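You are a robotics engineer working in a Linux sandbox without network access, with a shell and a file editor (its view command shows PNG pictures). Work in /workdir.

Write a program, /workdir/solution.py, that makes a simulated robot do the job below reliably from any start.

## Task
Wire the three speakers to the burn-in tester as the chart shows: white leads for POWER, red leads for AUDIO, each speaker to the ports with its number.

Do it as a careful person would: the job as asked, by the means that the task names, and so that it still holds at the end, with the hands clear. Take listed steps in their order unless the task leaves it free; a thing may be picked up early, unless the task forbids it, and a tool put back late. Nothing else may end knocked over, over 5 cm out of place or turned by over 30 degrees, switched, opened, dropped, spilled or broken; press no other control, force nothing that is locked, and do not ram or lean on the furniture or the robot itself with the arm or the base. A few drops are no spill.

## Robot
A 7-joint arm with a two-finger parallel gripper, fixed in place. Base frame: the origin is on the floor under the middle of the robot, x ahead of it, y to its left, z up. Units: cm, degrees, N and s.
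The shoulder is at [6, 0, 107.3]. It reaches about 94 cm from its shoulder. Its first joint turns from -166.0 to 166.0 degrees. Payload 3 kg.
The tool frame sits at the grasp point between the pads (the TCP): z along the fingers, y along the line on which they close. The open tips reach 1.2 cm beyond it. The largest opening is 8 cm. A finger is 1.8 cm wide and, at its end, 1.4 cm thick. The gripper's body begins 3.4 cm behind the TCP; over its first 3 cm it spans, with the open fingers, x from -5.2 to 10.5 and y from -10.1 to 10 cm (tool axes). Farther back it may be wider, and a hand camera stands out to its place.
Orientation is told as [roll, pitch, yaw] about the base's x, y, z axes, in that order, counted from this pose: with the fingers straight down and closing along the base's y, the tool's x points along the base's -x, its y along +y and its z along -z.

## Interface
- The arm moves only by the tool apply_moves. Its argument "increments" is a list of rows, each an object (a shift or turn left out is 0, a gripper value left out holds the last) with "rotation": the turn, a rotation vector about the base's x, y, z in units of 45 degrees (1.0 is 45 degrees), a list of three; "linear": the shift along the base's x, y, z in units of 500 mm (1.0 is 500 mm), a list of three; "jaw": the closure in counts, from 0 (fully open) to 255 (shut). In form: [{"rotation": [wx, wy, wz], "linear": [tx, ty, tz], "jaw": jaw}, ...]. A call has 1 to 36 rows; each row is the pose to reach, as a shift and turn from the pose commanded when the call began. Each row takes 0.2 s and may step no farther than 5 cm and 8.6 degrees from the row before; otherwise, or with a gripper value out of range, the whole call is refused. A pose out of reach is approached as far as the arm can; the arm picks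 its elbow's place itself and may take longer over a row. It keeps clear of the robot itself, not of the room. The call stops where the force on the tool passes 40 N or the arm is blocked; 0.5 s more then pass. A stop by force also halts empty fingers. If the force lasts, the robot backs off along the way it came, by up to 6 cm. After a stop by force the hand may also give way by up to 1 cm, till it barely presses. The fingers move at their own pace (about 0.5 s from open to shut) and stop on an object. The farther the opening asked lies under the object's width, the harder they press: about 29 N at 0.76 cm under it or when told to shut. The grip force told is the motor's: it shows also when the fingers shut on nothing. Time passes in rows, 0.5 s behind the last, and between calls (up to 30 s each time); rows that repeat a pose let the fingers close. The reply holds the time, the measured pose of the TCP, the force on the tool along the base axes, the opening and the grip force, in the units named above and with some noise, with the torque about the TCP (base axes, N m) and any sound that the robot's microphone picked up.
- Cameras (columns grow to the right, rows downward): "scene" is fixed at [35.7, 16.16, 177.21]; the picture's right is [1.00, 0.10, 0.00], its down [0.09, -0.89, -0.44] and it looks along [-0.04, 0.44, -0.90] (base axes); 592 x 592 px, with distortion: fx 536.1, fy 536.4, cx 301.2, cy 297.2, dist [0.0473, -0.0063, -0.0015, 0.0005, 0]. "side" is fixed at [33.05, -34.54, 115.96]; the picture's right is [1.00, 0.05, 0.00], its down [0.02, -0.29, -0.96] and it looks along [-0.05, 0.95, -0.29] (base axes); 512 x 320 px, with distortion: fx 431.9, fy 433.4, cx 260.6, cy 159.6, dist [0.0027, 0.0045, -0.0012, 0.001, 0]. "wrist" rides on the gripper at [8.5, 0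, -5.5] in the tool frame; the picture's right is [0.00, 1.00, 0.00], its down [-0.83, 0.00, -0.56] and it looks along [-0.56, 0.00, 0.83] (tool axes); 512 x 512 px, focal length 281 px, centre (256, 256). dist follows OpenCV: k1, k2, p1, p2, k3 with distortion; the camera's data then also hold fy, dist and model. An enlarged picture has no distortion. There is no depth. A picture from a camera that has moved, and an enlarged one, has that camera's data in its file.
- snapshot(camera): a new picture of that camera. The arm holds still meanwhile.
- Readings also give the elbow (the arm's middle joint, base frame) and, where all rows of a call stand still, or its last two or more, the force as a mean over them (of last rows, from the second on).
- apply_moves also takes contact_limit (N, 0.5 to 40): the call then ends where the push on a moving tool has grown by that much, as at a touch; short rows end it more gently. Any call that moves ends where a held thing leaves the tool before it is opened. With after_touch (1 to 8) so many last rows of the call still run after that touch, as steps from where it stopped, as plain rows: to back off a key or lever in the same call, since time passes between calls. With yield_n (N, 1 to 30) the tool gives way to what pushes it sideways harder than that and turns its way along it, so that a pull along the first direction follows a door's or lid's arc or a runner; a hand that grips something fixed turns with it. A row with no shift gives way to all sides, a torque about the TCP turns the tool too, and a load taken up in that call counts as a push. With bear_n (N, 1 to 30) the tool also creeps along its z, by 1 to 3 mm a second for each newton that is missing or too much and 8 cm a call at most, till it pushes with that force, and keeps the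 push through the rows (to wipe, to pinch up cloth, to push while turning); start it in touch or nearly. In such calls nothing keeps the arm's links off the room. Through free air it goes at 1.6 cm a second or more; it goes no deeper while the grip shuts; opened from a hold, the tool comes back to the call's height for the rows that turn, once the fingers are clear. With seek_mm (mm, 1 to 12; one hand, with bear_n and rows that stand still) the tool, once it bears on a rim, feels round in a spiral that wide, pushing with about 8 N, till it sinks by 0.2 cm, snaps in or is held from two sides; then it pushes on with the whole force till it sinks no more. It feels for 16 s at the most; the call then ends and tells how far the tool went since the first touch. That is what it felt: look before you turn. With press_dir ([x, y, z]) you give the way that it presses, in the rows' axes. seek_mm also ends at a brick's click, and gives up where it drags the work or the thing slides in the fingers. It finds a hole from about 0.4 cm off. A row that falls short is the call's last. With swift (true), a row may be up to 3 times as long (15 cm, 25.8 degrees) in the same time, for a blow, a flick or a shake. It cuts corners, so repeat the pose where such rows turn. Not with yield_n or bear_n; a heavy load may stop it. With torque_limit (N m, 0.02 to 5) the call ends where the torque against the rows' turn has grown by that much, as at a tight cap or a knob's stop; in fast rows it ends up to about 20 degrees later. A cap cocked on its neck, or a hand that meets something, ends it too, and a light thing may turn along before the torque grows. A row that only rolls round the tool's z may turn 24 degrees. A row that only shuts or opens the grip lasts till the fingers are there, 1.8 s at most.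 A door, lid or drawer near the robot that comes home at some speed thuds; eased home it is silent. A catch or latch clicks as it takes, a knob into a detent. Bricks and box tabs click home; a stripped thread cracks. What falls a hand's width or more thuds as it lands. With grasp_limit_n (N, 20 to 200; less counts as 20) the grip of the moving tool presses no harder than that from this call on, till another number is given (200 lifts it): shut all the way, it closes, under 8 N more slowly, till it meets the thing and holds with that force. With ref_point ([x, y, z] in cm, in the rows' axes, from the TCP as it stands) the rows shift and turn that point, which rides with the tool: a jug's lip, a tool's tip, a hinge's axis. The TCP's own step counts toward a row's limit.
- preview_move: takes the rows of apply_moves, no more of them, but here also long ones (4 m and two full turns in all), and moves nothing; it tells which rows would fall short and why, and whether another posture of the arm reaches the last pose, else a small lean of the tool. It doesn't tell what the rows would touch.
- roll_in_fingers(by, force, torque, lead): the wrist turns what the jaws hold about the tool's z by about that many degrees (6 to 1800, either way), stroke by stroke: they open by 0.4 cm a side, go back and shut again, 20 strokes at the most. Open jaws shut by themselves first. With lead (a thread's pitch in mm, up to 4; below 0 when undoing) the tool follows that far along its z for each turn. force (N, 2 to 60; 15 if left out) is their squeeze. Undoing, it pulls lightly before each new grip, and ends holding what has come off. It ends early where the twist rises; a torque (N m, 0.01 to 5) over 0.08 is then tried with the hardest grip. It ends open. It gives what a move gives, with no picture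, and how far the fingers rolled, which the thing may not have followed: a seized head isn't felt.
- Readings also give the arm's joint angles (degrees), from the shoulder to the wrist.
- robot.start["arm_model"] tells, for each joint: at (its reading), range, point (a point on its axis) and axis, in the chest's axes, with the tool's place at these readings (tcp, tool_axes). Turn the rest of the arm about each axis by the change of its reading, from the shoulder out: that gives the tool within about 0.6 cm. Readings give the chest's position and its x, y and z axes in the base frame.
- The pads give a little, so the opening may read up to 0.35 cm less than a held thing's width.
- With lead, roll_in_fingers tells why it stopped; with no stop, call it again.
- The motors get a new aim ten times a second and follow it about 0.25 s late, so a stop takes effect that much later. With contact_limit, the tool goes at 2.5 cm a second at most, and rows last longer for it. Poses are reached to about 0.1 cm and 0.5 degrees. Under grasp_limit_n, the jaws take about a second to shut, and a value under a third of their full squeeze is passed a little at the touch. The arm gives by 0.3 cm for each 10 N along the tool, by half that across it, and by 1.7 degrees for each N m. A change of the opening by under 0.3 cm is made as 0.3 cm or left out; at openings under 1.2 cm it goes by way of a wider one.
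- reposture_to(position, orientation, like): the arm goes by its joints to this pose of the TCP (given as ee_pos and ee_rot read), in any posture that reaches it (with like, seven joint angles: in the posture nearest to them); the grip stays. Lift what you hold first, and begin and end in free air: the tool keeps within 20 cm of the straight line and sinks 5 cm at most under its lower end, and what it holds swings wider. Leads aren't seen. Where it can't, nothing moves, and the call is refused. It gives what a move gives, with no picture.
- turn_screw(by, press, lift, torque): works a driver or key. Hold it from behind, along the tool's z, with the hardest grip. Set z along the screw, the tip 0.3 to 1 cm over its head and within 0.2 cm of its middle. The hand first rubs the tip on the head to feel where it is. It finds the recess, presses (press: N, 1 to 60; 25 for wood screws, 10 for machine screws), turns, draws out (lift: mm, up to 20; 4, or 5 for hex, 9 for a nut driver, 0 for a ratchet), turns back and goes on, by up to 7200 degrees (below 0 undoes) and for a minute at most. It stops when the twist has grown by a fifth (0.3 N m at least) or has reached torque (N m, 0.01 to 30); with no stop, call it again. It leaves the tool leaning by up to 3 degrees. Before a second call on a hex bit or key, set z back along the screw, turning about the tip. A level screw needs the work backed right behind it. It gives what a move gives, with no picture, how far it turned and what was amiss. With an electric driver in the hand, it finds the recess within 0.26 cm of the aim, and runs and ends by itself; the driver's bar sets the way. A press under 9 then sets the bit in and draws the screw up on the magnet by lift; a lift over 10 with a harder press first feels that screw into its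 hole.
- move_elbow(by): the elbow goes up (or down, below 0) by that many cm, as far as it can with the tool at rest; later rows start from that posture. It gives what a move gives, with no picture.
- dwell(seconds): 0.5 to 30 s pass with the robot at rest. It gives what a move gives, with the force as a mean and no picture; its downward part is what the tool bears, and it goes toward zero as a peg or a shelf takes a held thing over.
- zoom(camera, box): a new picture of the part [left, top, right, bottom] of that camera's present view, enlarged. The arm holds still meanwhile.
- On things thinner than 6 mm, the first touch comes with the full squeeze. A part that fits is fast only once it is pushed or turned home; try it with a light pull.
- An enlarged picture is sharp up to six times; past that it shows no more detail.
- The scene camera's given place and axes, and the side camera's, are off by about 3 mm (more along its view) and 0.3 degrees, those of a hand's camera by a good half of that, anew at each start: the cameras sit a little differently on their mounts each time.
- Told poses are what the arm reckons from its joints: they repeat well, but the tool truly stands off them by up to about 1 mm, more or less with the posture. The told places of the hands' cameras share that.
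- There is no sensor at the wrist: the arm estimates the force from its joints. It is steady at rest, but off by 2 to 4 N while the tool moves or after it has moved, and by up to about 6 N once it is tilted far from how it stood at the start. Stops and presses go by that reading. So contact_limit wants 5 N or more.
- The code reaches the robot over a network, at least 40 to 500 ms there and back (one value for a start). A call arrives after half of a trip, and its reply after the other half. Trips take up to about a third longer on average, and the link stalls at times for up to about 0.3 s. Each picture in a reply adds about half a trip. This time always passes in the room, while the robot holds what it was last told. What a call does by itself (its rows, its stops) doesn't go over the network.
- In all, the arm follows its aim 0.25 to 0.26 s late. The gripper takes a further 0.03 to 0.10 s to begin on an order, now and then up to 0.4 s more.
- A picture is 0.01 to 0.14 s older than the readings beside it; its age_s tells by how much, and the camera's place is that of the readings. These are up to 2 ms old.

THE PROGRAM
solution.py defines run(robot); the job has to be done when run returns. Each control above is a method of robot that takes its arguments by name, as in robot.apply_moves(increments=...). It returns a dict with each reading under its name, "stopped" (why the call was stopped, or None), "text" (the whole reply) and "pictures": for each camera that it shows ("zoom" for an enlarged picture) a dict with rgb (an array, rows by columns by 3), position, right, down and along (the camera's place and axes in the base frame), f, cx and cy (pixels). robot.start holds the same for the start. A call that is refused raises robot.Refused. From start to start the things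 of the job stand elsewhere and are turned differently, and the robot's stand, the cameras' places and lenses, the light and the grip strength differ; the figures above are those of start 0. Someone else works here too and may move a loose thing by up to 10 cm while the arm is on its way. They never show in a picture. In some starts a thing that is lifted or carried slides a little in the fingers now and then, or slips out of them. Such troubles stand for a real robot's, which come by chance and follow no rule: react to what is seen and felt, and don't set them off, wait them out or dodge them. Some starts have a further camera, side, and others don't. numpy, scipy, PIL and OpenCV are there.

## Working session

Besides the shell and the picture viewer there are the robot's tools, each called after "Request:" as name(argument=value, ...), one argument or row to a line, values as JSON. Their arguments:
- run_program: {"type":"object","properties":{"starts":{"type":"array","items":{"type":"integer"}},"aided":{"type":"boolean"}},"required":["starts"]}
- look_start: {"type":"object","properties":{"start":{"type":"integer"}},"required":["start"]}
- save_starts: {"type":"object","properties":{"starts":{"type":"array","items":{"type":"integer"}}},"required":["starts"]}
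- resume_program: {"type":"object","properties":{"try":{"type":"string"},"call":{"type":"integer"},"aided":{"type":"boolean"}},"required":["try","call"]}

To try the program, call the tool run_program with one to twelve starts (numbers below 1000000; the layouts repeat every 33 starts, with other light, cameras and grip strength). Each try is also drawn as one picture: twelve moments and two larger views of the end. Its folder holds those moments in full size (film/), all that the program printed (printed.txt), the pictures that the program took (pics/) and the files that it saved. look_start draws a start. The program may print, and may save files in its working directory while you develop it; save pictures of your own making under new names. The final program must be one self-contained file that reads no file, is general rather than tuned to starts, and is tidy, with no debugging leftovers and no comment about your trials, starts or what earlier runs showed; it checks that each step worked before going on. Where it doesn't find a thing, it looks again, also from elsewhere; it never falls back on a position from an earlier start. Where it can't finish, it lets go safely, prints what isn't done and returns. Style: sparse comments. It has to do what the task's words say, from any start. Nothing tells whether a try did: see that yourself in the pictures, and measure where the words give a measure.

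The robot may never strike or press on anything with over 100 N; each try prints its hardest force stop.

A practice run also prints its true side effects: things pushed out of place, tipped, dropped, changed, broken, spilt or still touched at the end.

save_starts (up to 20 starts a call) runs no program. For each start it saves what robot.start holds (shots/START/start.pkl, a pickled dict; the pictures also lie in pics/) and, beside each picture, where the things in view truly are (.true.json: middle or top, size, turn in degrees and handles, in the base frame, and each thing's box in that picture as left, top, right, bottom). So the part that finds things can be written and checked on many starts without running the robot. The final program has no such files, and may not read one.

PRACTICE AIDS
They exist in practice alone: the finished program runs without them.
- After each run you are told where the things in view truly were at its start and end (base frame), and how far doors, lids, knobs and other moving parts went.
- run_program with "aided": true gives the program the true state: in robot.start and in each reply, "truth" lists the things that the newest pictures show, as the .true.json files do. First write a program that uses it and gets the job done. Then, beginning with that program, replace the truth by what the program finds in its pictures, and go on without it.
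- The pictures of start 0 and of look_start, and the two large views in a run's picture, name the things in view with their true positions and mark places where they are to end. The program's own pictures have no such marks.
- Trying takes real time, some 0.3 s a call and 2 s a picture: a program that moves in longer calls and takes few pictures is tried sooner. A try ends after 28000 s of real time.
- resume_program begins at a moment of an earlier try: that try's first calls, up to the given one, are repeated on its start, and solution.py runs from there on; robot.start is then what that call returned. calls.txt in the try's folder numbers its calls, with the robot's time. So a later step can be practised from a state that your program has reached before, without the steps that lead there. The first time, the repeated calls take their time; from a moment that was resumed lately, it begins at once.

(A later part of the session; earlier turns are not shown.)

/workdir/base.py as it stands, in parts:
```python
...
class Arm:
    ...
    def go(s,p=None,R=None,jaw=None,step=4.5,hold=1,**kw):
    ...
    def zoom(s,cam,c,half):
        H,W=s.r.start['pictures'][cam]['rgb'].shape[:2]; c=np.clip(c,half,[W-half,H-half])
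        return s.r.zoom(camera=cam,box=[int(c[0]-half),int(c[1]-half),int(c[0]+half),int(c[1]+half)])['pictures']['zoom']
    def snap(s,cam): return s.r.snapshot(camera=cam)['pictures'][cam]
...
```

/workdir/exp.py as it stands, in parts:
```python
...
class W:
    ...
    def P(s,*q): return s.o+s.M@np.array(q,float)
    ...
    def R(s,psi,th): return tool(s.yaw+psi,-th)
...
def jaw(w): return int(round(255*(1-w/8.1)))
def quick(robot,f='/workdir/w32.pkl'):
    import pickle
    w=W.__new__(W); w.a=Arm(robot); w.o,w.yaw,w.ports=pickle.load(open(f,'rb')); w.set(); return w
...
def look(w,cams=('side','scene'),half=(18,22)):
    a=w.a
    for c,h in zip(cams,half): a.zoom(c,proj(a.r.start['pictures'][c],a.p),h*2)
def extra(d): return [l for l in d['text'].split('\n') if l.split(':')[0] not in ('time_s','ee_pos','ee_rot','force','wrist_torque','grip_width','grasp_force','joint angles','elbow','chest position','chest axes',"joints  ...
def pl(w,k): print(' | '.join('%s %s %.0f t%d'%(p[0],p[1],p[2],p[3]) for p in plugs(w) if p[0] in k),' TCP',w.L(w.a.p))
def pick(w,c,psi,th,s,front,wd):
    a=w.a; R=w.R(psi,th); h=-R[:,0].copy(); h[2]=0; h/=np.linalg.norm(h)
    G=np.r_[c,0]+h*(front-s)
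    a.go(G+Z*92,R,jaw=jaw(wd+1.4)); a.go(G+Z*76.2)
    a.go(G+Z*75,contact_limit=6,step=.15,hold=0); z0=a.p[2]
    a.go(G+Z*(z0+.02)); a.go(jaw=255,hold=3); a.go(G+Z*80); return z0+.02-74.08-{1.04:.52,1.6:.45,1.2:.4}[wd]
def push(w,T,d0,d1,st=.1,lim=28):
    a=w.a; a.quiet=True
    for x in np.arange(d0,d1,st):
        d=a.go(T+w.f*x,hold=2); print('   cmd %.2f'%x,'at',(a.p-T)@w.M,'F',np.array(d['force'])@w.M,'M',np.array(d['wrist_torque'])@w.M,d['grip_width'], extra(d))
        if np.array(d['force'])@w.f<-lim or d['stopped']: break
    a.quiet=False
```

Request:
run_program(
  starts=[32],
  aided=true,
)

```text
start 32: the program ran to its end; ended at 52 s after 53 calls; force stops 0; side effects: none; picture: runs/008_start32/film.png
truly, at the start (base frame, cm): white power lead middle [36.5, 46.0, 74.2]; wide white plug middle [35.7, 61.1, 74.4], turned 3.0 degrees; slim white plug middle [37.2, 31.0, 74.4], turned -177.0 degrees; red audio lead middle [39.8, 6.3, 74.2]; red plug middle [38.4, 21.6, 74.5], turned 5.0 degrees; red plug middle [41.1, -9.1, 74.5], turned -175.0 degrees; white power lead middle [41.4, 47.3, 74.2]; wide white plug middle [41.9, 62.4, 74.4], turned -2.0 degrees; slim white plug middle [40.8, 32.2, 74.4], turned 178.0 degrees; red audio lead middle [43.4, 15.4, 74.2]; red plug middle [44.0, 30.7, 74.5], turned -2.0 degrees; red plug middle [42.7, 0.0, 74.5], turned 178.0 degrees; white power lead middle [53.5, 48.6, 74.2]; wide white plug middle [59.3, 62.6, 74.4], turned -23.0 degrees; slim white plug middle [47.7, 34.8, 74.4], turned 157.0 degrees; red audio lead middle [49.1, 8.0, 74.2]
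truly, at the end (base frame, cm): white power lead middle [36.5, 46.0, 74.2]; wide white plug middle [35.7, 61.1, 74.4], turned 3.0 degrees; slim white plug middle [37.2, 31.0, 74.4], turned -177.0 degrees; red audio lead middle [39.8, 6.3, 74.2]; red plug middle [38.4, 21.6, 74.5], turned 5.0 degrees; red plug middle [41.1, -9.1, 74.5], turned -175.0 degrees; white power lead middle [41.4, 47.3, 74.2]; wide white plug middle [41.9, 62.4, 74.4], turned -2.0 degrees; slim white plug middle [40.8, 32.2, 74.4], turned 178.0 degrees; red audio lead middle [47.3, 17.0, 75.1]; red plug middle [58.1, 25.1, 77.0], turned -91.0 degrees; red plug middle [42.2, 2.9, 74.5], turned 167.0 degrees; white power lead middle [53.5, 48.6, 74.2]; wide white plug middle [59.3, 62.6, 74.4], turned -23.0 degrees; slim white plug middle [47.7, 34.8, 74.4], turned 157.0 degrees; red audio lead middle [49.1, 8.0, 74.2]
8] 0.83 ['mean force: [-6.36, -2.03, -1.81]']
   cmd 1.20 at [ 0.05  0.91 -0.07] F [ 2.04 -7.39 -3.3 ] M [-0.07 -0.17 -0.03] 0.86 ['mean force: [-7.4, -1.97, -3.32]']
   cmd 1.30 at [ 0.05  0.92 -0.08] F [ 2.25 -9.39 -1.6 ] M [-0.04 -0.16 -0.05] 0.83 ['mean force: [-9.37, -2.23, -1.5]']
   cmd 1.40 at [ 0.04  1.04 -0.04] F [  1.66 -10.99  -3.1 ] M [-0.08 -0.09  0.01] 0.86 ['mean force: [-10.98, -1.57, -3.13]']
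   cmd 1.50 at [ 0.04  1.06 -0.05] F [  2.07 -13.79  -1.2 ] M [-0.1  -0.08  0.02] 0.86 ['mean force: [-13.96, -2.01, -1.07]']
   cmd 1.60 at [ 0.04  1.07 -0.05] F [  2.17 -13.79  -1.2 ] M [-0.1  -0.07  0.01] 0.86 ['mean force: [-13.74, -2.02, -1.21]']
   cmd 1.70 at [ 0.02  1.23 -0.02] F [  2.98 -14.68  -0.6 ] M [-0.06 -0.04 -0.04] 0.86 ['mean force: [-14.72, -2.87, -0.66]']
   cmd 1.80 at [ 0.01  1.35 -0.04] F [  3.37 -13.18  -0.2 ] M [-0.16 -0.11  0.02] 0.86 ['mean force: [-13.83, -3.25, -0.39]']
   cmd 1.90 at [ 0.01  1.35 -0.04] F [  3.38 -14.48   0.2 ] M [-0.18 -0.1   0.04] 0.86 ['mean force: [-14.54, -3.32, 0.1]']
   cmd 2.00 at [ 0.03  1.5  -0.05] F [  3.07 -13.98   0.5 ] M [-0.06 -0.07  0.  ] 0.86 ['mean force: [-14.13, -3.03, 0.38]', 'heard: snap']
   cmd 2.10 at [ 0.03  1.55 -0.05] F [  2.69 -17.19   0.7 ] M [-0.14 -0.04  0.04] 0.86 ['mean force: [-17.32, -2.65, 0.7]']
   cmd 2.20 at [ 0.02  1.56 -0.07] F [  2.7  -18.29   0.8 ] M [-0.17 -0.04  0.03] 0.86 ['mean force: [-18.35, -2.66, 0.81]']
   cmd 2.30 at [ 0.02  1.66 -0.07] F [  3.6  -19.38   1.2 ] M [-0.14 -0.05  0.09] 0.86 ['mean force: [-19.54, -3.4, 1.09]']
   cmd 2.40 at [-0.01  1.76 -0.04] F [  1.29 -36.19   1.9 ] M [ 2.06 -1.43  0.32] 0.86 ['mean force: [-20.79, -3.63, -0.19]']
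r [  7.31 -21.13   0.32] 95 t90 | r [ 37.99 -18.27   0.32] -85 t90 | r [ 3.7  -1.25  2.82] -1 t90 | r [ 25.99 -17.23   0.32] -103 t90 | r [ 6.03 -6.14  0.32] 74 t90 | r [ 3.6  -1.25  2.82] -1 t91  TCP [ 3.71 -2.07  3.8 ]
go [57.38 25.1  77.98] err [-0.08  0.02  0.19] [-0.3 -2.  -0.2] F [12.8, -1.9, 0.9] w 0.86 31.3 None t 46.9 []
go [57.38 25.1  77.98] err [-0.07  0.02  0.19] [-0.3 -1.9 -0.2] F [0.3, 1.0, -0.3] w 2.18 0.0 None t 48.5 []
go [54.38 25.12 83.98] err [-0.59  0.15  0.11] [-0.7 -1.6 -0.2] F [0.5, 0.1, -3.0] w 2.18 0.0 None t 49.6 []
go [54.38 25.12 98.98] err [-0.58  0.12  0.1 ] [-0.4 -1.3 -0.2] F [-1.7, 0.4, -1.0] w 2.18 0.0 None t 51.4 []
r [  7.31 -21.13   0.32] 95 t90 | r [ 37.99 -18.27   0.32] -85 t90 | r [ 3.7  -1.45  2.82] -1 t91 | r [ 25.99 -17.23   0.32] -103 t90  TCP [ 3.59 -5.75 24.9 ]
```

```bash
cd /workdir; cat $(ls -d runs/* | tail -1)/printed.txt | cut -c1-260
```

```text
go [43.96 29.5  92.  ] err [-0.02 -0.01 -0.01] [-0.  -0.3  0. ] F [2.1, -0.1, -0.5] w 2.4 0.0 None t 3.2 []
go [43.96 29.5  76.2 ] err [-0.01 -0.05 -0.01] [ 0.2 -0.   0.1] F [2.2, -1.6, -1.2] w 2.4 0.1 None t 4.7 []
go [43.96 29.5  75.  ] err [ 0.01 -0.05  0.55] [ 0.2 -0.   0.1] F [1.7, -0.3, -1.7] w 2.4 0.0 stopped in row 8: the force on the tool changed by as much as was asked; the commanded pose now lies on the row's line, as far along as the tool got t 6.9 []
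go [43.96 29.5  75.57] err [ 0.   -0.03 -0.02] [0. 0. 0.] F [1.5, -0.5, -1.7] w 2.4 0.1 None t 7.8 []
go [43.96 29.5  75.57] err [ 0.   -0.03 -0.02] [0. 0. 0.] F [1.7, -0.2, -1.8] w 0.86 31.0 None t 9.4 []
go [43.96 29.5  80.  ] err [-0.01  0.03 -0.01] [ 0.1 -0.  -0. ] F [0.6, 0.6, -2.0] w 0.86 30.8 None t 10.3 []
go [47.72 25.14 80.02] err [-0.05  0.07 -0.02] [-0.1  0.3  0.1] F [-1.7, 0.4, -1.6] w 0.86 31.0 None t 13.5 []
go [55.22 25.1  78.02] err [-0.01 -0.06 -0.04] [0.1 0.2 0.1] F [0.2, 0.8, -2.4] w 0.86 31.2 None t 14.7 []
r [  7.31 -21.13   0.32] 95 t90 | r [ 37.99 -18.27   0.32] -85 t90 | r [ 3.71 -3.15  2.72] 0 t91 | r [ 26.99 -17.23   0.32] -97 t90 | r [ 3.61 -3.15  2.72] 0 t91  TCP [ 3.78 -4.34  3.8 ]
   cmd -0.10 at [-0.01 -0.16 -0.02] F [-1.2  -0.11 -3.4 ] M [ 0.12 -0.21 -0.09] 0.86 ['mean force: [0.04, 1.34, -3.34]']
   cmd 0.00 at [-0.03 -0.   -0.05] F [-0.5 -0.2 -3.3] M [ 0.04 -0.14  0.13] 0.86 ['mean force: [-0.23, 0.55, -3.23]']
   cmd 0.10 at [ 0.01  0.12 -0.03] F [-1.3  -0.71 -3.1 ] M [ 0.13 -0.24 -0.03] 0.86 ['mean force: [-0.61, 1.15, -3.17]']
   cmd 0.20 at [-0.05  0.16 -0.04] F [-0.39 -1.5  -3.2 ] M [ 0.12 -0.15 -0.03] 0.86 ['mean force: [-1.42, 0.4, -3.15]']
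   cmd 0.30 at [ 0.04  0.3  -0.03] F [ 1.41 -1.69 -2.8 ] M [ 0.14 -0.07  0.01] 0.86 ['mean force: [-1.78, -1.24, -2.97]']
   cmd 0.40 at [ 0.04  0.34 -0.04] F [ 1.61 -1.99 -2.9 ] M [ 0.12 -0.06 -0.05] 0.86 ['mean force: [-1.95, -1.68, -2.86]']
   cmd 0.50 at [ 0.02  0.42 -0.06] F [ 1.22 -3.79 -2.6 ] M [ 0.15 -0.19 -0.11] 0.86 ['mean force: [-3.6, -0.88, -2.6]']
   cmd 0.60 at [ 0.03  0.47 -0.06] F [ 0.13 -4.8  -2.6 ] M [ 0.17 -0.16 -0.03] 0.86 ['mean force: [-4.76, -0.13, -2.6]']
   cmd 0.70 at [ 0.03  0.63 -0.04] F [ 0.82 -4.4  -2.6 ] M [ 0.1  -0.22  0.  ] 0.86 ['mean force: [-4.46, -0.7, -2.61]']
   cmd 0.80 at [ 0.04  0.7  -0.06] F [ 0.82 -4.5  -2.4 ] M [ 0.18 -0.24  0.04] 0.86 ['mean force: [-4.56, -0.4, -2.48]']
   cmd 0.90 at [ 0.04  0.81 -0.06] F [ 1.62 -4.09 -2.4 ] M [ 0.08 -0.07 -0.03] 0.86 ['mean force: [-4.11, -1.6, -2.45]']
   cmd 1.00 at [ 0.04  0.82 -0.07] F [ 2.13 -6.39 -1.8 ] M [ 0.11 -0.07 -0.06] 0.83 ['mean force: [-6.36, -1.99, -1.73]']
   cmd 1.10 at [ 0.03  0.82 -0.08] F [ 2.13 -6.39 -1.9 ] M [ 0.1  -0.09 -0.08] 0.83 ['mean force: [-6.36, -2.03, -1.81]']
   cmd 1.20 at [ 0.05  0.91 -0.07] F [ 2.04 -7.39 -3.3 ] M [-0.07 -0.17 -0.03] 0.86 ['mean force: [-7.4, -1.97, -3.32]']
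   cmd 1.30 at [ 0.05  0.92 -0.08] F [ 2.25 -9.39 -1.6 ] M [-0.04 -0.16 -0.05] 0.83 ['mean force: [-9.37, -2.23, -1.5]']
   cmd 1.40 at [ 0.04  1.04 -0.04] F [  1.66 -10.99  -3.1 ] M [-0.08 -0.09  0.01] 0.86 ['mean force: [-10.98, -1.57, -3.13]']
   cmd 1.50 at [ 0.04  1.06 -0.05] F [  2.07 -13.79  -1.2 ] M [-0.1  -0.08  0.02] 0.86 ['mean force: [-13.96, -2.01, -1.07]']
   cmd 1.60 at [ 0.04  1.07 -0.05] F [  2.17 -13.79  -1.2 ] M [-0.1  -0.07  0.01] 0.86 ['mean force: [-13.74, -2.02, -1.21]']
   cmd 1.70 at [ 0.02  1.23 -0.02] F [  2.98 -14.68  -0.6 ] M [-0.06 -0.04 -0.04] 0.86 ['mean force: [-14.72, -2.87, -0.66]']
   cmd 1.80 at [ 0.01  1.35 -0.04] F [  3.37 -13.18  -0.2 ] M [-0.16 -0.11  0.02] 0.86 ['mean force: [-13.83, -3.25, -0.39]']
   cmd 1.90 at [ 0.01  1.35 -0.04] F [  3.38 -14.48   0.2 ] M [-0.18 -0.1   0.04] 0.86 ['mean force: [-14.54, -3.32, 0.1]']
   cmd 2.00 at [ 0.03  1.5  -0.05] F [  3.07 -13.98   0.5 ] M [-0.06 -0.07  0.  ] 0.86 ['mean force: [-14.13, -3.03, 0.38]', 'heard: snap']
   cmd 2.10 at [ 0.03  1.55 -0.05] F [  2.69 -17.19   0.7 ] M [-0.14 -0.04  0.04] 0.86 ['mean force: [-17.32, -2.65, 0.7]']
   cmd 2.20 at [ 0.02  1.56 -0.07] F [  2.7  -18.29   0.8 ] M [-0.17 -0.04  0.03] 0.86 ['mean force: [-18.35, -2.66, 0.81]']
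   cmd 2.30 at [ 0.02  1.66 -0.07] F [  3.6  -19.38   1.2 ] M [-0.14 -0.05  0.09] 0.86 ['mean force: [-19.54, -3.4, 1.09]']
   cmd 2.40 at [-0.01  1.76 -0.04] F [  1.29 -36.19   1.9 ] M [ 2.06 -1.43  0.32] 0.86 ['mean force: [-20.79, -3.63, -0.19]']
r [  7.31 -21.13   0.32] 95 t90 | r [ 37.99 -18.27   0.32] -85 t90 | r [ 3.7  -1.25  2.82] -1 t90 | r [ 25.99 -17.23   0.32] -103 t90 | r [ 6.03 -6.14  0.32] 74 t90 | r [ 3.6  -1.25  2.82] -1 t91  TCP [ 3.71 -2.07  3.8 ]
go [57.38 25.1  77.98] err [-0.08  0.02  0.19] [-0.3 -2.  -0.2] F [12.8, -1.9, 0.9] w 0.86 31.3 None t 46.9 []
go [57.38 25.1  77.98] err [-0.07  0.02  0.19] [-0.3 -1.9 -0.2] F [0.3, 1.0, -0.3] w 2.18 0.0 None t 48.5 []
go [54.38 25.12 83.98] err [-0.59  0.15  0.11] [-0.7 -1.6 -0.2] F [0.5, 0.1, -3.0] w 2.18 0.0 None t 49.6 []
go [54.38 25.12 98.98] err [-0.58  0.12  0.1 ] [-0.4 -1.3 -0.2] F [-1.7, 0.4, -1.0] w 2.18 0.0 None t 51.4 []
r [  7.31 -21.13   0.32] 95 t90 | r [ 37.99 -18.27   0.32] -85 t90 | r [ 3.7  -1.45  2.82] -1 t91 | r [ 25.99 -17.23   0.32] -103 t90  TCP [ 3.59 -5.75 24.9 ]
```

```bash
cd /workdir; python3 - <<'E'
s=open('exp.py').read()
s=s.replace("or d['stopped']: break","or d['stopped'] or 'heard' in d['text']: break")
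s=s.replace("extra(d))\n        if","extra(d)[1:])\n        if")
open('exp.py','w').write(s)
E
cat base.py exp.py > solution.py; cat >> solution.py <<'E'
def out(w,k):
    a=w.a; a.go(a.p-w.f*.05); a.go(jaw=jaw(a.d['grip_width']+1),hold=2); a.go(a.cp+Z*4-w.f*1); a.go(a.cp+Z*14-w.f*3); pl(w,k)
def run(robot):
    w=quick(robot); a=w.a
    off=-w.r*.19-w.f*.33+Z*.1
    th=32; s=2.2
    dz=pick(w,[41.9,62.4],88.3,th,s,1.35,1.6)
    port=w.ports['P1']+off; T=port-w.f*(s+.9)+Z*dz
    a.go(w.P(-25,-14,6)); a.go(T-w.f*8+Z*2,w.R(0,th+3)); a.go(T-w.f*.5-Z*.15); pl(w,'ws');a.zoom('wrist',(256,350),50)
    push(w,T-Z*.15,-.1,1.9,.15); pl(w,'w'); out(w,'ws'); look(w)
    th=31; s=2.0
    dz=pick(w,[44.0,30.7],88.3,th,s,1.1,1.04)
    port=w.ports['A1']+off; T=port-w.f*(s+1.4)+Z*dz
    a.go(T-w.f*8+Z*2,w.R(0,th)); a.go(T-w.f*.5); pl(w,'r')
    push(w,T,0,1.1,.25); pl(w,'r')
    a.go(a.p); a.go(jaw=jaw(1.9),hold=2); pl(w,'r'); robot.dwell(seconds=10); pl(w,'r'); look(w)
    T=port-w.f*(1.9+.5)+Z*.7
    a.go(T,w.R(0,39)); a.go(jaw=255,hold=3); a.zoom('wrist',(256,350),50)
    push(w,T,0,1.6,.15); pl(w,'r'); out(w,'r'); look(w)
    a.go(w.P(3,-26,44),w.R(0,-3)); a.snap('wrist'); pl(w,'rws')
E
```

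```text
(no output)
```

Request:
run_program(
  starts=[32],
  aided=true,
)

```text
start 32: the program ran to its end; ended at 93 s after 97 calls; force stops 1, the hardest at 156 N; side effects: none; picture: runs/009_start32/film.png
truly, at the start (base frame, cm): white power lead middle [36.5, 46.0, 74.2]; wide white plug middle [35.7, 61.1, 74.4], turned 3.0 degrees; slim white plug middle [37.2, 31.0, 74.4], turned -177.0 degrees; red audio lead middle [39.8, 6.3, 74.2]; red plug middle [38.4, 21.6, 74.5], turned 5.0 degrees; red plug middle [41.1, -9.1, 74.5], turned -175.0 degrees; white power lead middle [41.4, 47.3, 74.2]; wide white plug middle [41.9, 62.4, 74.4], turned -2.0 degrees; slim white plug middle [40.8, 32.2, 74.4], turned 178.0 degrees; red audio lead middle [43.4, 15.4, 74.2]; red plug middle [44.0, 30.7, 74.5], turned -2.0 degrees; red plug middle [42.7, 0.0, 74.5], turned 178.0 degrees; white power lead middle [53.5, 48.6, 74.2]; wide white plug middle [59.3, 62.6, 74.4], turned -23.0 degrees; slim white plug middle [47.7, 34.8, 74.4], turned 157.0 degrees; red audio lead middle [49.1, 8.0, 74.2]
truly, at the end (base frame, cm): white power lead middle [36.5, 46.0, 74.2]; wide white plug middle [35.7, 61.1, 74.4], turned 3.0 degrees; slim white plug middle [37.2, 31.0, 74.4], turned -177.0 degrees; red audio lead middle [39.8, 6.2, 74.3]; red plug middle [38.1, 21.5, 74.5], turned 7.0 degrees; red plug middle [41.1, -9.2, 74.5], turned -175.0 degrees; white power lead middle [46.8, 35.6, 74.9]; wide white plug middle [58.0, 42.1, 76.9], turned -90.0 degrees; slim white plug middle [38.9, 24.7, 74.4], turned 171.0 degrees; red audio lead middle [43.3, 15.4, 74.2]; red plug middle [44.0, 30.8, 74.5], turned -3.0 degrees; red plug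 middle [42.8, 0.0, 74.5], turned 178.0 degrees; white power lead middle [54.2, 48.3, 74.2]; wide white plug middle [59.3, 62.5, 74.4], turned -22.0 degrees; slim white plug middle [49.5, 34.0, 74.4], turned 159.0 degrees; red audio lead middle [49.1, 8.0, 74.2]
 [ 0.01  0.15 -0.15] F [-1.1   0.09 -1.5 ] M [ 0.04 -0.11  0.11] 0.0 ['stops so far: 1, the hardest at 156 N']
   cmd 0.30 at [ 0.01  0.31 -0.13] F [-1.7  -0.11 -2.  ] M [ 0.06 -0.21  0.04] 0.0 ['stops so far: 1, the hardest at 156 N']
   cmd 0.45 at [ 0.01  0.43 -0.14] F [-1.5  -0.31 -1.4 ] M [ 0.01 -0.17 -0.01] 0.0 ['stops so far: 1, the hardest at 156 N']
   cmd 0.60 at [ 0.    0.59 -0.12] F [-1.4  -0.21 -1.1 ] M [-0.09 -0.11  0.1 ] 0.0 ['stops so far: 1, the hardest at 156 N']
   cmd 0.75 at [-0.05  0.76 -0.11] F [-0.89 -1.6  -1.2 ] M [ 0.03 -0.11  0.03] 0.0 ['stops so far: 1, the hardest at 156 N']
   cmd 0.90 at [-0.02  0.9  -0.11] F [-0.9 -0.4 -1. ] M [ 0.05 -0.15 -0.12] 0.0 ['stops so far: 1, the hardest at 156 N']
   cmd 1.05 at [-0.03  1.03 -0.11] F [-0.8 -0.3 -1. ] M [-0.04 -0.05  0.09] 0.0 ['stops so far: 1, the hardest at 156 N']
   cmd 1.20 at [-0.03  1.19 -0.13] F [-1.2   0.59 -0.5 ] M [-0.04 -0.16  0.06] 0.0 ['stops so far: 1, the hardest at 156 N']
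   cmd 1.35 at [-0.04  1.22 -0.13] F [-1.09 -2.71  0.  ] M [-0.06 -0.13  0.08] 0.0 ['stops so far: 1, the hardest at 156 N']
   cmd 1.50 at [-0.04  1.22 -0.13] F [-0.56 -7.7   0.3 ] M [-0.07 -0.14  0.08] 0.0 ['stops so far: 1, the hardest at 156 N']
r [  7.41 -21.43   0.32] 97 t90 | r [ 38.09 -18.27   0.32] -85 t90 | r [ -1.92 -15.58   0.32] 87 t90 | r [ 28.89 -16.62   0.32] -92 t90 | r [ 6.03 -6.14  0.32] 74 t90  TCP [ 3.67 -1.49  3.46]
go [58.01 25.13 77.64] err [ 0.05  0.03 -0.12] [0.  0.1 0. ] F [-0.4, 1.0, -0.3] w 0.0 24.6 None t 86.8 []
go [58.01 25.13 77.64] err [ 0.05  0.02 -0.12] [0.  0.1 0. ] F [-0.4, 1.0, -0.3] w 0.99 0.1 None t 88.1 []
go [57.01 25.14 81.64] err [-0.04  0.01 -0.11] [0.  0.1 0. ] F [-0.9, 1.2, -1.7] w 0.99 0.0 None t 89.1 []
go [54.01 25.15 95.64] err [-0.01  0.01 -0.12] [0.  0.2 0. ] F [-0.9, 2.4, -1.4] w 0.99 0.0 None t 90.7 []
r [  7.41 -21.43   0.32] 97 t90 | r [ 38.09 -18.27   0.32] -85 t90 | r [ -1.92 -15.58   0.32] 87 t90 | r [ 28.89 -16.62   0.32] -92 t90  TCP [ 3.67 -5.55 21.34]
go [ 33.55  25.93 118.18] err [ 15.66  -0.6  -17.47] [ -0.1 -32.2  -0.1] F [0.1, 1.2, -2.2] w 0.99 0.0 None t 92.3 []
w [-32.18 -24.04   0.22] 93 t90 | s [ -2.08 -22.38   0.22] -87 t90 | r [  7.41 -21.43   0.32] 97 t90 | r [ 38.09 -18.27   0.32] -85 t90 | w [-13.3   -1.64   2.72] 0 t93 | s [  4.21 -20.65   0.22] -99 t90 | r [ -1.92 -15.58   0.32] 87 t90 | r [ 28.89 -16.62   0.32] -92 t90 | w [-33.7   -0.45   0.22] 68 t90 | s [ -5.15 -10.1    0.22] -111 t90  TCP [  3.52 -10.34  26.53]
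```

```bash
cd /workdir; cat $(ls -d runs/* | tail -1)/printed.txt | cut -c1-330 | grep -v '^go'
```

```text
w [-32.18 -24.04   0.22] 93 t90 | s [ -2.08 -22.38   0.22] -87 t90 | w [-13.49  -3.24   2.62] 0 t93 | s [  4.21 -20.65   0.22] -99 t90 | w [-33.7   -0.45   0.22] 68 t90 | s [ -5.15 -10.1    0.22] -111 t90  TCP [-13.43  -4.08   3.71]
   cmd -0.10 at [-0.07 -0.08 -0.04] F [-0.4 -0.4 -1.1] M [ 0.06 -0.01 -0.03] 1.54 []
   cmd 0.05 at [-0.07  0.07 -0.03] F [-0.7 -0.  -0.8] M [-0.03 -0.04  0.09] 1.54 []
   cmd 0.20 at [-0.04  0.18 -0.03] F [-0.7 -0.1  0.5] M [-0.14 -0.03  0.13] 1.54 []
   cmd 0.35 at [-0.07  0.28  0.  ] F [-0.29 -2.4   1.  ] M [-0.07 -0.13  0.01] 1.54 []
   cmd 0.50 at [-0.07  0.29  0.  ] F [ 0.52 -4.6   0.9 ] M [-0.1  -0.11  0.01] 1.54 []
   cmd 0.65 at [-0.05  0.31  0.01] F [ 1.74 -7.59  1.4 ] M [-0.11 -0.18 -0.1 ] 1.54 []
   cmd 0.80 at [ 0.    0.57 -0.01] F [ 2.73 -5.89  1.7 ] M [-0.16 -0.1  -0.05] 1.54 []
   cmd 0.95 at [ 0.    0.66 -0.01] F [ 3.24 -6.58  1.8 ] M [-0.21  0.01 -0.04] 1.54 []
   cmd 1.10 at [0.01 0.76 0.01] F [ 3.55 -8.58  2.  ] M [-0.26 -0.07  0.03] 1.54 []
   cmd 1.25 at [0.01 0.91 0.02] F [ 2.45 -9.89  2.6 ] M [-0.16 -0.03 -0.02] 1.54 []
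   cmd 1.40 at [0.   1.03 0.02] F [  3.15 -10.18   2.8 ] M [-0.04  0.02 -0.03] 1.54 ['heard: snap']
w [-32.18 -24.04   0.22] 93 t90 | w [-13.3   -1.64   2.72] 0 t93 | w [-33.7   -0.45   0.22] 68 t90  TCP [-13.28  -2.43   3.75]
w [-32.18 -24.04   0.22] 93 t90 | s [ -2.08 -22.38   0.22] -87 t90 | w [-13.3   -1.64   2.72] 0 t93 | s [  4.21 -20.65   0.22] -99 t90 | w [-33.7   -0.45   0.22] 68 t90 | s [ -5.15 -10.1    0.22] -111 t90  TCP [-13.3   -5.05  14.64]
r [  7.41 -21.43   0.32] 97 t90 | r [ 38.09 -18.27   0.32] -85 t90 | r [ -1.92 -15.58   0.32] 87 t90 | r [ 28.89 -16.62   0.32] -92 t90  TCP [ 3.69 -4.2   4.61]
   cmd 0.00 at [-0.01 -0.02 -0.15] F [ 0.8 -0.8 -1.8] M [0.02 0.06 0.07] 0.0 ['stops so far: 1, the hardest at 156 N']
   cmd 0.25 at [-0.02  0.26 -0.15] F [ 0.  -0.7 -3.1] M [ 0.15 -0.13  0.12] 0.0 ['stops so far: 1, the hardest at 156 N']
   cmd 0.50 at [-0.01  0.49 -0.15] F [-0.3 -0.2 -1.6] M [0.08 0.05 0.15] 0.0 ['stops so far: 1, the hardest at 156 N']
   cmd 0.75 at [-0.03  0.74 -0.14] F [ 0.1  0.  -1.9] M [-0.06 -0.16  0.15] 0.0 ['stops so far: 1, the hardest at 156 N']
   cmd 1.00 at [-0.04  0.98 -0.14] F [-0.1 -0.3 -1.9] M [ 0.01 -0.1   0.13] 0.0 ['stops so far: 1, the hardest at 156 N']
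r [  7.41 -21.43   0.32] 97 t90 | r [ 38.09 -18.27   0.32] -85 t90 | r [ -1.92 -15.58   0.32] 87 t90 | r [ 28.89 -16.62   0.32] -92 t90 | r [ 6.03 -6.14  0.32] 74 t90  TCP [ 3.67 -2.73  4.59]
r [  7.41 -21.43   0.32] 97 t90 | r [ 38.09 -18.27   0.32] -85 t90 | r [ -1.92 -15.58   0.32] 87 t90 | r [ 28.89 -16.62   0.32] -92 t90 | r [ 6.03 -6.14  0.32] 74 t90  TCP [ 3.7  -2.71  4.49]
r [  7.41 -21.43   0.32] 97 t90 | r [ 38.09 -18.27   0.32] -85 t90 | r [ -1.92 -15.58   0.32] 87 t90 | r [ 28.89 -16.62   0.32] -92 t90 | r [ 6.03 -6.14  0.32] 74 t90  TCP [ 3.7  -2.71  4.49]
   cmd 0.00 at [-0.03  0.02 -0.14] F [-1.2   0.39 -0.6 ] M [-0.12 -0.07  0.11] 0.0 ['stops so far: 1, the hardest at 156 N']
   cmd 0.15 at [ 0.01  0.15 -0.15] F [-1.1   0.09 -1.5 ] M [ 0.04 -0.11  0.11] 0.0 ['stops so far: 1, the hardest at 156 N']
   cmd 0.30 at [ 0.01  0.31 -0.13] F [-1.7  -0.11 -2.  ] M [ 0.06 -0.21  0.04] 0.0 ['stops so far: 1, the hardest at 156 N']
   cmd 0.45 at [ 0.01  0.43 -0.14] F [-1.5  -0.31 -1.4 ] M [ 0.01 -0.17 -0.01] 0.0 ['stops so far: 1, the hardest at 156 N']
   cmd 0.60 at [ 0.    0.59 -0.12] F [-1.4  -0.21 -1.1 ] M [-0.09 -0.11  0.1 ] 0.0 ['stops so far: 1, the hardest at 156 N']
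   cmd 0.75 at [-0.05  0.76 -0.11] F [-0.89 -1.6  -1.2 ] M [ 0.03 -0.11  0.03] 0.0 ['stops so far: 1, the hardest at 156 N']
   cmd 0.90 at [-0.02  0.9  -0.11] F [-0.9 -0.4 -1. ] M [ 0.05 -0.15 -0.12] 0.0 ['stops so far: 1, the hardest at 156 N']
   cmd 1.05 at [-0.03  1.03 -0.11] F [-0.8 -0.3 -1. ] M [-0.04 -0.05  0.09] 0.0 ['stops so far: 1, the hardest at 156 N']
   cmd 1.20 at [-0.03  1.19 -0.13] F [-1.2   0.59 -0.5 ] M [-0.04 -0.16  0.06] 0.0 ['stops so far: 1, the hardest at 156 N']
   cmd 1.35 at [-0.04  1.22 -0.13] F [-1.09 -2.71  0.  ] M [-0.06 -0.13  0.08] 0.0 ['stops so far: 1, the hardest at 156 N']
   cmd 1.50 at [-0.04  1.22 -0.13] F [-0.56 -7.7   0.3 ] M [-0.07 -0.14  0.08] 0.0 ['stops so far: 1, the hardest at 156 N']
r [  7.41 -21.43   0.32] 97 t90 | r [ 38.09 -18.27   0.32] -85 t90 | r [ -1.92 -15.58   0.32] 87 t90 | r [ 28.89 -16.62   0.32] -92 t90 | r [ 6.03 -6.14  0.32] 74 t90  TCP [ 3.67 -1.49  3.46]
r [  7.41 -21.43   0.32] 97 t90 | r [ 38.09 -18.27   0.32] -85 t90 | r [ -1.92 -15.58   0.32] 87 t90 | r [ 28.89 -16.62   0.32] -92 t90  TCP [ 3.67 -5.55 21.34]
w [-32.18 -24.04   0.22] 93 t90 | s [ -2.08 -22.38   0.22] -87 t90 | r [  7.41 -21.43   0.32] 97 t90 | r [ 38.09 -18.27   0.32] -85 t90 | w [-13.3   -1.64   2.72] 0 t93 | s [  4.21 -20.65   0.22] -99 t90 | r [ -1.92 -15.58   0.32] 87 t90 | r [ 28.89 -16.62   0.32] -92 t90 | w [-33.7   -0.45   0.22] 68 t90 | s [ -5.15 -10.1    0.
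```

```bash
cd /workdir; cat $(ls -d runs/* | tail -1)/printed.txt | cut -c1-300 | grep '^go' | sed -n 1,22p
```

```text
go [41.87 61.55 92.  ] err [-0.05 -0.03 -0.01] [-0.1 -0.1 -0. ] F [0.3, 0.1, -1.2] w 2.94 0.0 None t 3.4 []
go [41.87 61.55 76.2 ] err [ 0.02 -0.09  0.  ] [-0.  -0.2 -0.1] F [1.1, -3.7, 0.1] w 2.94 0.1 None t 4.9 []
go [41.87 61.55 75.  ] err [-0.   -0.09  0.46] [-0.1 -0.1 -0. ] F [0.3, -1.4, -0.7] w 2.94 0.0 stopped in row 9: the force on the tool changed by as much as was asked; the commanded pose now lies on the row's line, as far along as the tool got t 7.4 []
go [41.87 61.55 75.48] err [ 0.01  0.08 -0.03] [ 0.1 -0.1 -0.1] F [1.1, -0.8, -1.1] w 2.94 0.1 None t 8.3 []
go [41.87 61.55 75.48] err [ 0.02  0.07 -0.03] [ 0.1 -0.1 -0.1] F [1.2, -0.9, -1.0] w 1.54 30.9 None t 9.9 []
go [41.87 61.55 80.  ] err [-0.02  0.05 -0.01] [ 0.1 -0.1 -0.1] F [1.2, -1.0, -0.2] w 1.54 30.9 None t 11.1 []
go [45.7  53.87 80.18] err [-0.01  0.01 -0.06] [-0.  -0.  -0.1] F [0.6, -2.2, -0.2] w 1.54 31.3 None t 12.2 []
go [48.18 42.14 80.06] err [ 0.    0.09 -0.01] [ 0.1 -0.3  0.1] F [0.6, 0.8, -1.0] w 1.54 30.4 None t 15.4 []
go [55.68 42.1  77.91] err [-0.12  0.15 -0.02] [ 0.1 -0.3  0.2] F [1.0, -0.2, -2.1] w 1.54 30.9 None t 17.3 []
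go [57.16 42.09 77.93] err [ 0.05 -0.   -0.01] [-0.  -0.3  0.1] F [0.9, -1.6, 0.8] w 1.54 31.2 None t 32.3 []
go [57.16 42.09 77.93] err [0.01 0.08 0.  ] [-0.  -0.3  0.1] F [-1.0, 0.1, 0.2] w 2.53 0.0 None t 33.6 []
go [56.16 42.1  81.93] err [-0.    0.07  0.01] [ 0.1 -0.3  0.2] F [0.0, 0.2, -1.0] w 2.53 0.1 None t 34.6 []
go [53.16 42.11 95.93] err [ 1.43  0.01 -7.11] [ 0.5 -0.2  0.3] F [0.3, 1.4, -2.5] w 2.53 0.2 None t 35.8 []
go [43.97 29.8  92.  ] err [ 1.44 -0.09 -7.12] [0.6 0.5 0.1] F [0.9, 1.1, -0.8] w 2.53 0.1 None t 39.4 []
go [43.97 29.8  76.2 ] err [ 2.03 -0.04  0.23] [1.  0.4 0.2] F [-0.1, -2.1, 3.6] w 2.53 0.3 stopped in row 4: the force on the tool passed its limit at 156 N (the readings are from after the stop); the commanded pose is now the measured one t 40.8 []
go [43.97 29.8  75.  ] err [ 1.6  -0.06  1.42] [-0.  -0.2 -0. ] F [1.4, -0.6, 2.5] w 2.53 0.2 stopped in row 6: the force on the tool changed by as much as was asked; the commanded pose now lies on the row's line, as far along as the tool got t 42.7 []
go [43.97 29.8  76.44] err [ 0.01 -0.01 -0.13] [-0.  -0.1 -0.1] F [1.3, -1.5, 0.5] w 2.53 0.1 None t 43.6 []
go [43.97 29.8  76.44] err [ 0.03 -0.03 -0.03] [-0.  -0.1  0. ] F [2.8, -0.9, 3.0] w 0.0 23.1 None t 45.2 []
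go [43.97 29.8  80.  ] err [ 0.01  0.03 -0.15] [-0.  -0.1 -0.1] F [1.3, 0.8, 0.0] w 0.0 23.2 None t 46.1 []
go [47.84 25.14 80.91] err [ 0.04  0.03 -0.12] [ 0.1 -0.   0.1] F [-1.1, 1.3, -1.6] w 0.0 23.3 None t 49.3 []
go [55.34 25.1  78.91] err [ 0.01  0.03 -0.12] [ 0.1 -0.  -0. ] F [-0.4, -1.0, -2.2] w 0.0 23.4 None t 50.4 []
go [56.82 25.14 78.77] err [ 0.02 -0.02 -0.1 ] [ 0.1 -0.   0.1] F [-0.6, 0.0, -2.0] w 0.0 23.8 None t 57.7 []
```

View /workdir/runs/009_start32/film.png

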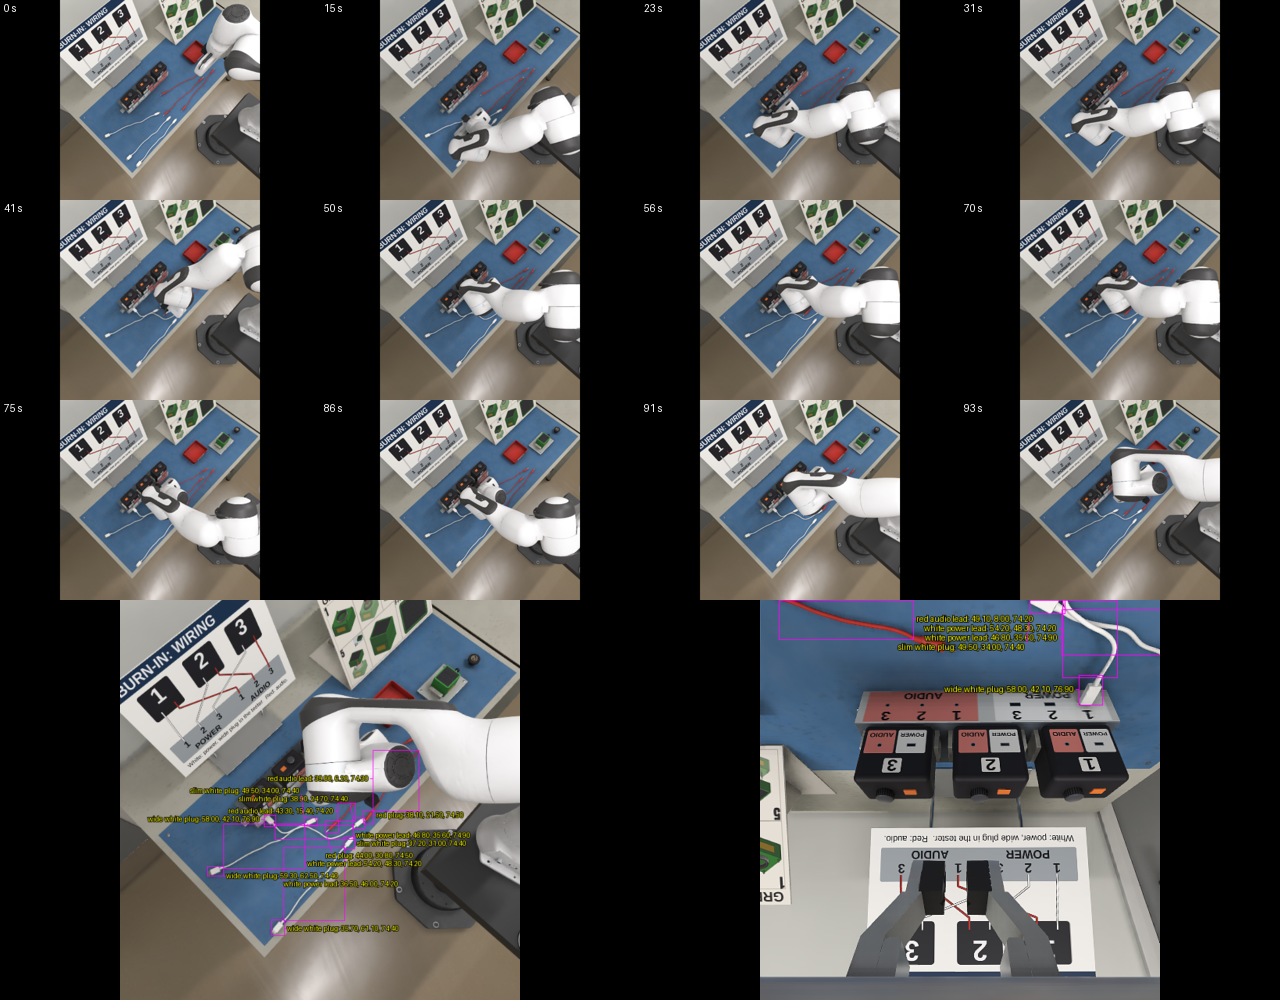

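```bash
cd /workdir; sed -n 24,40p runs/009_start32/calls.txt
```

```text
24 31.1 s apply_moves
25 31.1 s snapshot
26 31.2 s snapshot
27 31.3 s snapshot
28 32.3 s apply_moves
29 33.6 s apply_moves
30 34.6 s apply_moves
31 35.8 s apply_moves
32 35.8 s snapshot
33 35.9 s snapshot
34 36.0 s snapshot
35 36.1 s zoom
36 36.2 s zoom
37 39.4 s apply_moves
38 40.8 s apply_moves
39 42.7 s apply_moves
40 43.6 s apply_moves
```

```bash
cd /workdir; cat base.py exp.py > solution.py; cat >> solution.py <<'E'
def run(robot):
    print(robot.start['text']); print(robot.start.keys())
    w=quick(robot); a=w.a
    rows=a.rows(a.cp+Z*14-w.f*3,a.cR)
    d=robot.preview_move(increments=rows); print(d)
    a.go(a.cp+Z*14-w.f*3); print(a.d['text'])
    d=robot.move_elbow(by=20); print(d['text'])
    print([m for m in dir(robot) if m[0]!='_'])
E
```

```text
(no output)
```

Request:
resume_program(
  try="runs/009_start32",
  call=30,
)

```text
start 32: the program ran to its end; ended at 37 s after 3 calls; force stops 0; side effects: none; picture: runs/010_start32/film.png
truly, at the start (base frame, cm): white power lead middle [36.5, 46.0, 74.2]; wide white plug middle [35.7, 61.1, 74.4], turned 3.0 degrees; slim white plug middle [37.2, 31.0, 74.4], turned -177.0 degrees; red audio lead middle [39.8, 6.3, 74.2]; red plug middle [38.4, 21.6, 74.5], turned 5.0 degrees; red plug middle [41.1, -9.1, 74.5], turned -175.0 degrees; white power lead middle [41.4, 47.3, 74.2]; wide white plug middle [41.9, 62.4, 74.4], turned -2.0 degrees; slim white plug middle [40.8, 32.2, 74.4], turned 178.0 degrees; red audio lead middle [43.4, 15.4, 74.2]; red plug middle [44.0, 30.7, 74.5], turned -2.0 degrees; red plug middle [42.7, 0.0, 74.5], turned 178.0 degrees; white power lead middle [53.5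, 48.6, 74.2]; wide white plug middle [59.3, 62.6, 74.4], turned -23.0 degrees; slim white plug middle [47.7, 34.8, 74.4], turned 157.0 degrees; red audio lead middle [49.1, 8.0, 74.2]
truly, at the end (base frame, cm): white power lead middle [36.5, 46.0, 74.2]; wide white plug middle [35.7, 61.1, 74.4], turned 3.0 degrees; slim white plug middle [37.2, 31.0, 74.4], turned -177.0 degrees; red audio lead middle [39.8, 6.2, 74.3]; red plug middle [38.1, 21.5, 74.5], turned 7.0 degrees; red plug middle [41.1, -9.2, 74.5], turned -175.0 degrees; white power lead middle [46.8, 35.6, 74.9]; wide white plug middle [58.0, 42.1, 76.9], turned -90.0 degrees; slim white plug middle [38.9, 24.7, 74.4], turned 171.0 degrees; red audio lead middle [43.4, 15.4, 74.2]; red plug middle [44.0, 30.7, 74.5], turned -2.0 degrees; red plug middle [42.7, 0.0, 74.5], turned 178.0 degrees; white power lead middle [54.2, 48.3, 74.2]; wide white plug middle [59.3, 62.5, 74.4], turned -22.0 degrees; slim white plug middle [49.5, 34.0, 74.4], turned 159.0 degrees; red audio lead middle [49.1, 8.0, 74.2]
time_s: 34.6
ee_pos: [56.14, 42.19, 81.93]
ee_rot: [0.1, -35.3, -0.2]
force: [0.0, 0.2, -1.0]
wrist_torque: [0.08, 0.0, 0.13]
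grip_width: 2.53
grasp_force: 0.0
joint angles: [58.6, 53.8, -7.6, 80.4, 135.6, -32.7, -89.3]
elbow: [22.71, 25.31, 119.41]
joints allow a turn about the tool's z of: [220.0, -120.0]
chest position: [0.01, 0.02, 107.3]
chest axes: [[1.0, 0.0, 0.0], [0.0, 1.0, 0.0], [0.0, 0.0, 1.0]]
dict_keys(['stopped', 'text', 'time_s', 'ee_pos', 'ee_rot', 'force', 'wrist_torque', 'grip_width', 'grasp_force', 'joint angles', 'elbow', "joints allow a turn about the tool's z of", 'chest position', 'chest axes', 'pictures', 'arm_model'])
{'stopped': None, 'text': 'would fall short: row 3, 4 (row 3: joint 5, 6 at its end (1 is at the shoulder); short by 3.6 cm and 0.0 degrees; another posture of the arm reaches the last pose)', 'would fall short': 'row 3, 4 (row 3: joint 5, 6 at its end (1 is at the shoulder); short by 3.6 cm and 0.0 degrees; another posture of the arm reaches the last pose)', 'pictures': {}}
go [53.14 42.21 95.93] err [ 1.46 -0.16 -7.07] [ 0.4 -0.   0.1] F [0.4, 1.3, -2.2] w 2.53 0.1 None t 35.8 []
time_s: 35.8
ee_pos: [54.6, 42.05, 88.86]
ee_rot: [0.6, -35.3, -0.4]
force: [0.4, 1.3, -2.2]
wrist_torque: [-0.11, 0.0, -0.01]
grip_width: 2.53
grasp_force: 0.1
joint angles: [70.6, 47.6, -26.9, 82.5, 163.7, -32.7, -112.2]
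elbow: [18.89, 25.41, 123.21]
out of reach, approached as far as the arm can: row 3 (row 3: joint 5, 6 at its end (1 is at the shoulder); short by 3.6 cm and 0.0 degrees)
joints allow a turn about the tool's z of: [230.0, -100.0]
chest position: [0.01, 0.02, 107.3]
chest axes: [[1.0, 0.0, 0.0], [0.0, 1.0, 0.0], [0.0, 0.0, 1.0]]
time_s: 36.7
ee_pos: [54.6, 42.04, 88.84]
ee_rot: [0.6, -35.3, -0.4]
force: [0.4, 1.2, -2.1]
wrist_torque: [-0.09, 0.03, 0.0]
grip_width: 2.53
grasp_force: 0.0
joint angles: [70.6, 47.6, -26.9, 82.5, 163.7, -32.7, -112.2]
elbow: [18.89, 25.41, 123.21]
out of reach, approached as far as the arm can: row 1
chest position: [0.01, 0.02, 107.3]
chest axes: [[1.0, 0.0, 0.0], [0.0, 1.0, 0.0], [0.0, 0.0, 1.0]]
['Refused', 'start']
```

```bash
cd /workdir; cat $(ls -d runs/* | tail -1)/printed.txt | cut -c1-1300
```

```text
time_s: 34.6
ee_pos: [56.14, 42.19, 81.93]
ee_rot: [0.1, -35.3, -0.2]
force: [0.0, 0.2, -1.0]
wrist_torque: [0.08, 0.0, 0.13]
grip_width: 2.53
grasp_force: 0.0
joint angles: [58.6, 53.8, -7.6, 80.4, 135.6, -32.7, -89.3]
elbow: [22.71, 25.31, 119.41]
joints allow a turn about the tool's z of: [220.0, -120.0]
chest position: [0.01, 0.02, 107.3]
chest axes: [[1.0, 0.0, 0.0], [0.0, 1.0, 0.0], [0.0, 0.0, 1.0]]
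dict_keys(['stopped', 'text', 'time_s', 'ee_pos', 'ee_rot', 'force', 'wrist_torque', 'grip_width', 'grasp_force', 'joint angles', 'elbow', "joints allow a turn about the tool's z of", 'chest position', 'chest axes', 'pictures', 'arm_model'])
{'stopped': None, 'text': 'would fall short: row 3, 4 (row 3: joint 5, 6 at its end (1 is at the shoulder); short by 3.6 cm and 0.0 degrees; another posture of the arm reaches the last pose)', 'would fall short': 'row 3, 4 (row 3: joint 5, 6 at its end (1 is at the shoulder); short by 3.6 cm and 0.0 degrees; another posture of the arm reaches the last pose)', 'pictures': {}}
go [53.14 42.21 95.93] err [ 1.46 -0.16 -7.07] [ 0.4 -0.   0.1] F [0.4, 1.3, -2.2] w 2.53 0.1 None t 35.8 []
time_s: 35.8
ee_pos: [54.6, 42.05, 88.86]
ee_rot: [0.6, -35.3, -0.4]
force: [0.4, 1.3, -2.2]
wrist_torque: [-0.11, 0.0, -0.01]
grip_width: 2.53
grasp_force: 0.1
joint angles: [70.6, 47.6, -26.9, 82.5, 163.7, -32.7, -112.2]
elbow: [18.89, 25.41, 123.21]
out of reach, approached as far as the arm can: row 3 (row 3: joint 5, 6 at its end (1 is at the shoulder); short by 3.6 cm and 0.0 degrees)
joints allow a turn about the tool's z of: [230.0, -100.0]
chest position: [0.01, 0.02, 107.3]
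chest axes: [[1.0, 0.0, 0.0], [0.0, 1.0, 0.0], [0.0, 0.0, 1.0]]
time_s: 36.7
ee_pos: [54.6, 42.04, 88.84]
ee_rot: [0.6, -35.3, -0.4]
force: [0.4, 1.2, -2.1]
wrist_torque: [-0.09, 0.03, 0.0]
grip_width: 2.53
grasp_force: 0.0
joint angles: [70.6, 47.6, -26.9, 82.5, 163.7, -32.7, -112.2]
elbow: [18.89, 25.41, 123.21]
out of reach, approached as far as the arm can: row 1
chest position: [0.01, 0.02, 107.3]
chest axes: [[1.0, 0.0, 0.0], [0.0, 1.0, 0.0], [0.0, 0.0, 1.0]]
['Refused', 'start']
```

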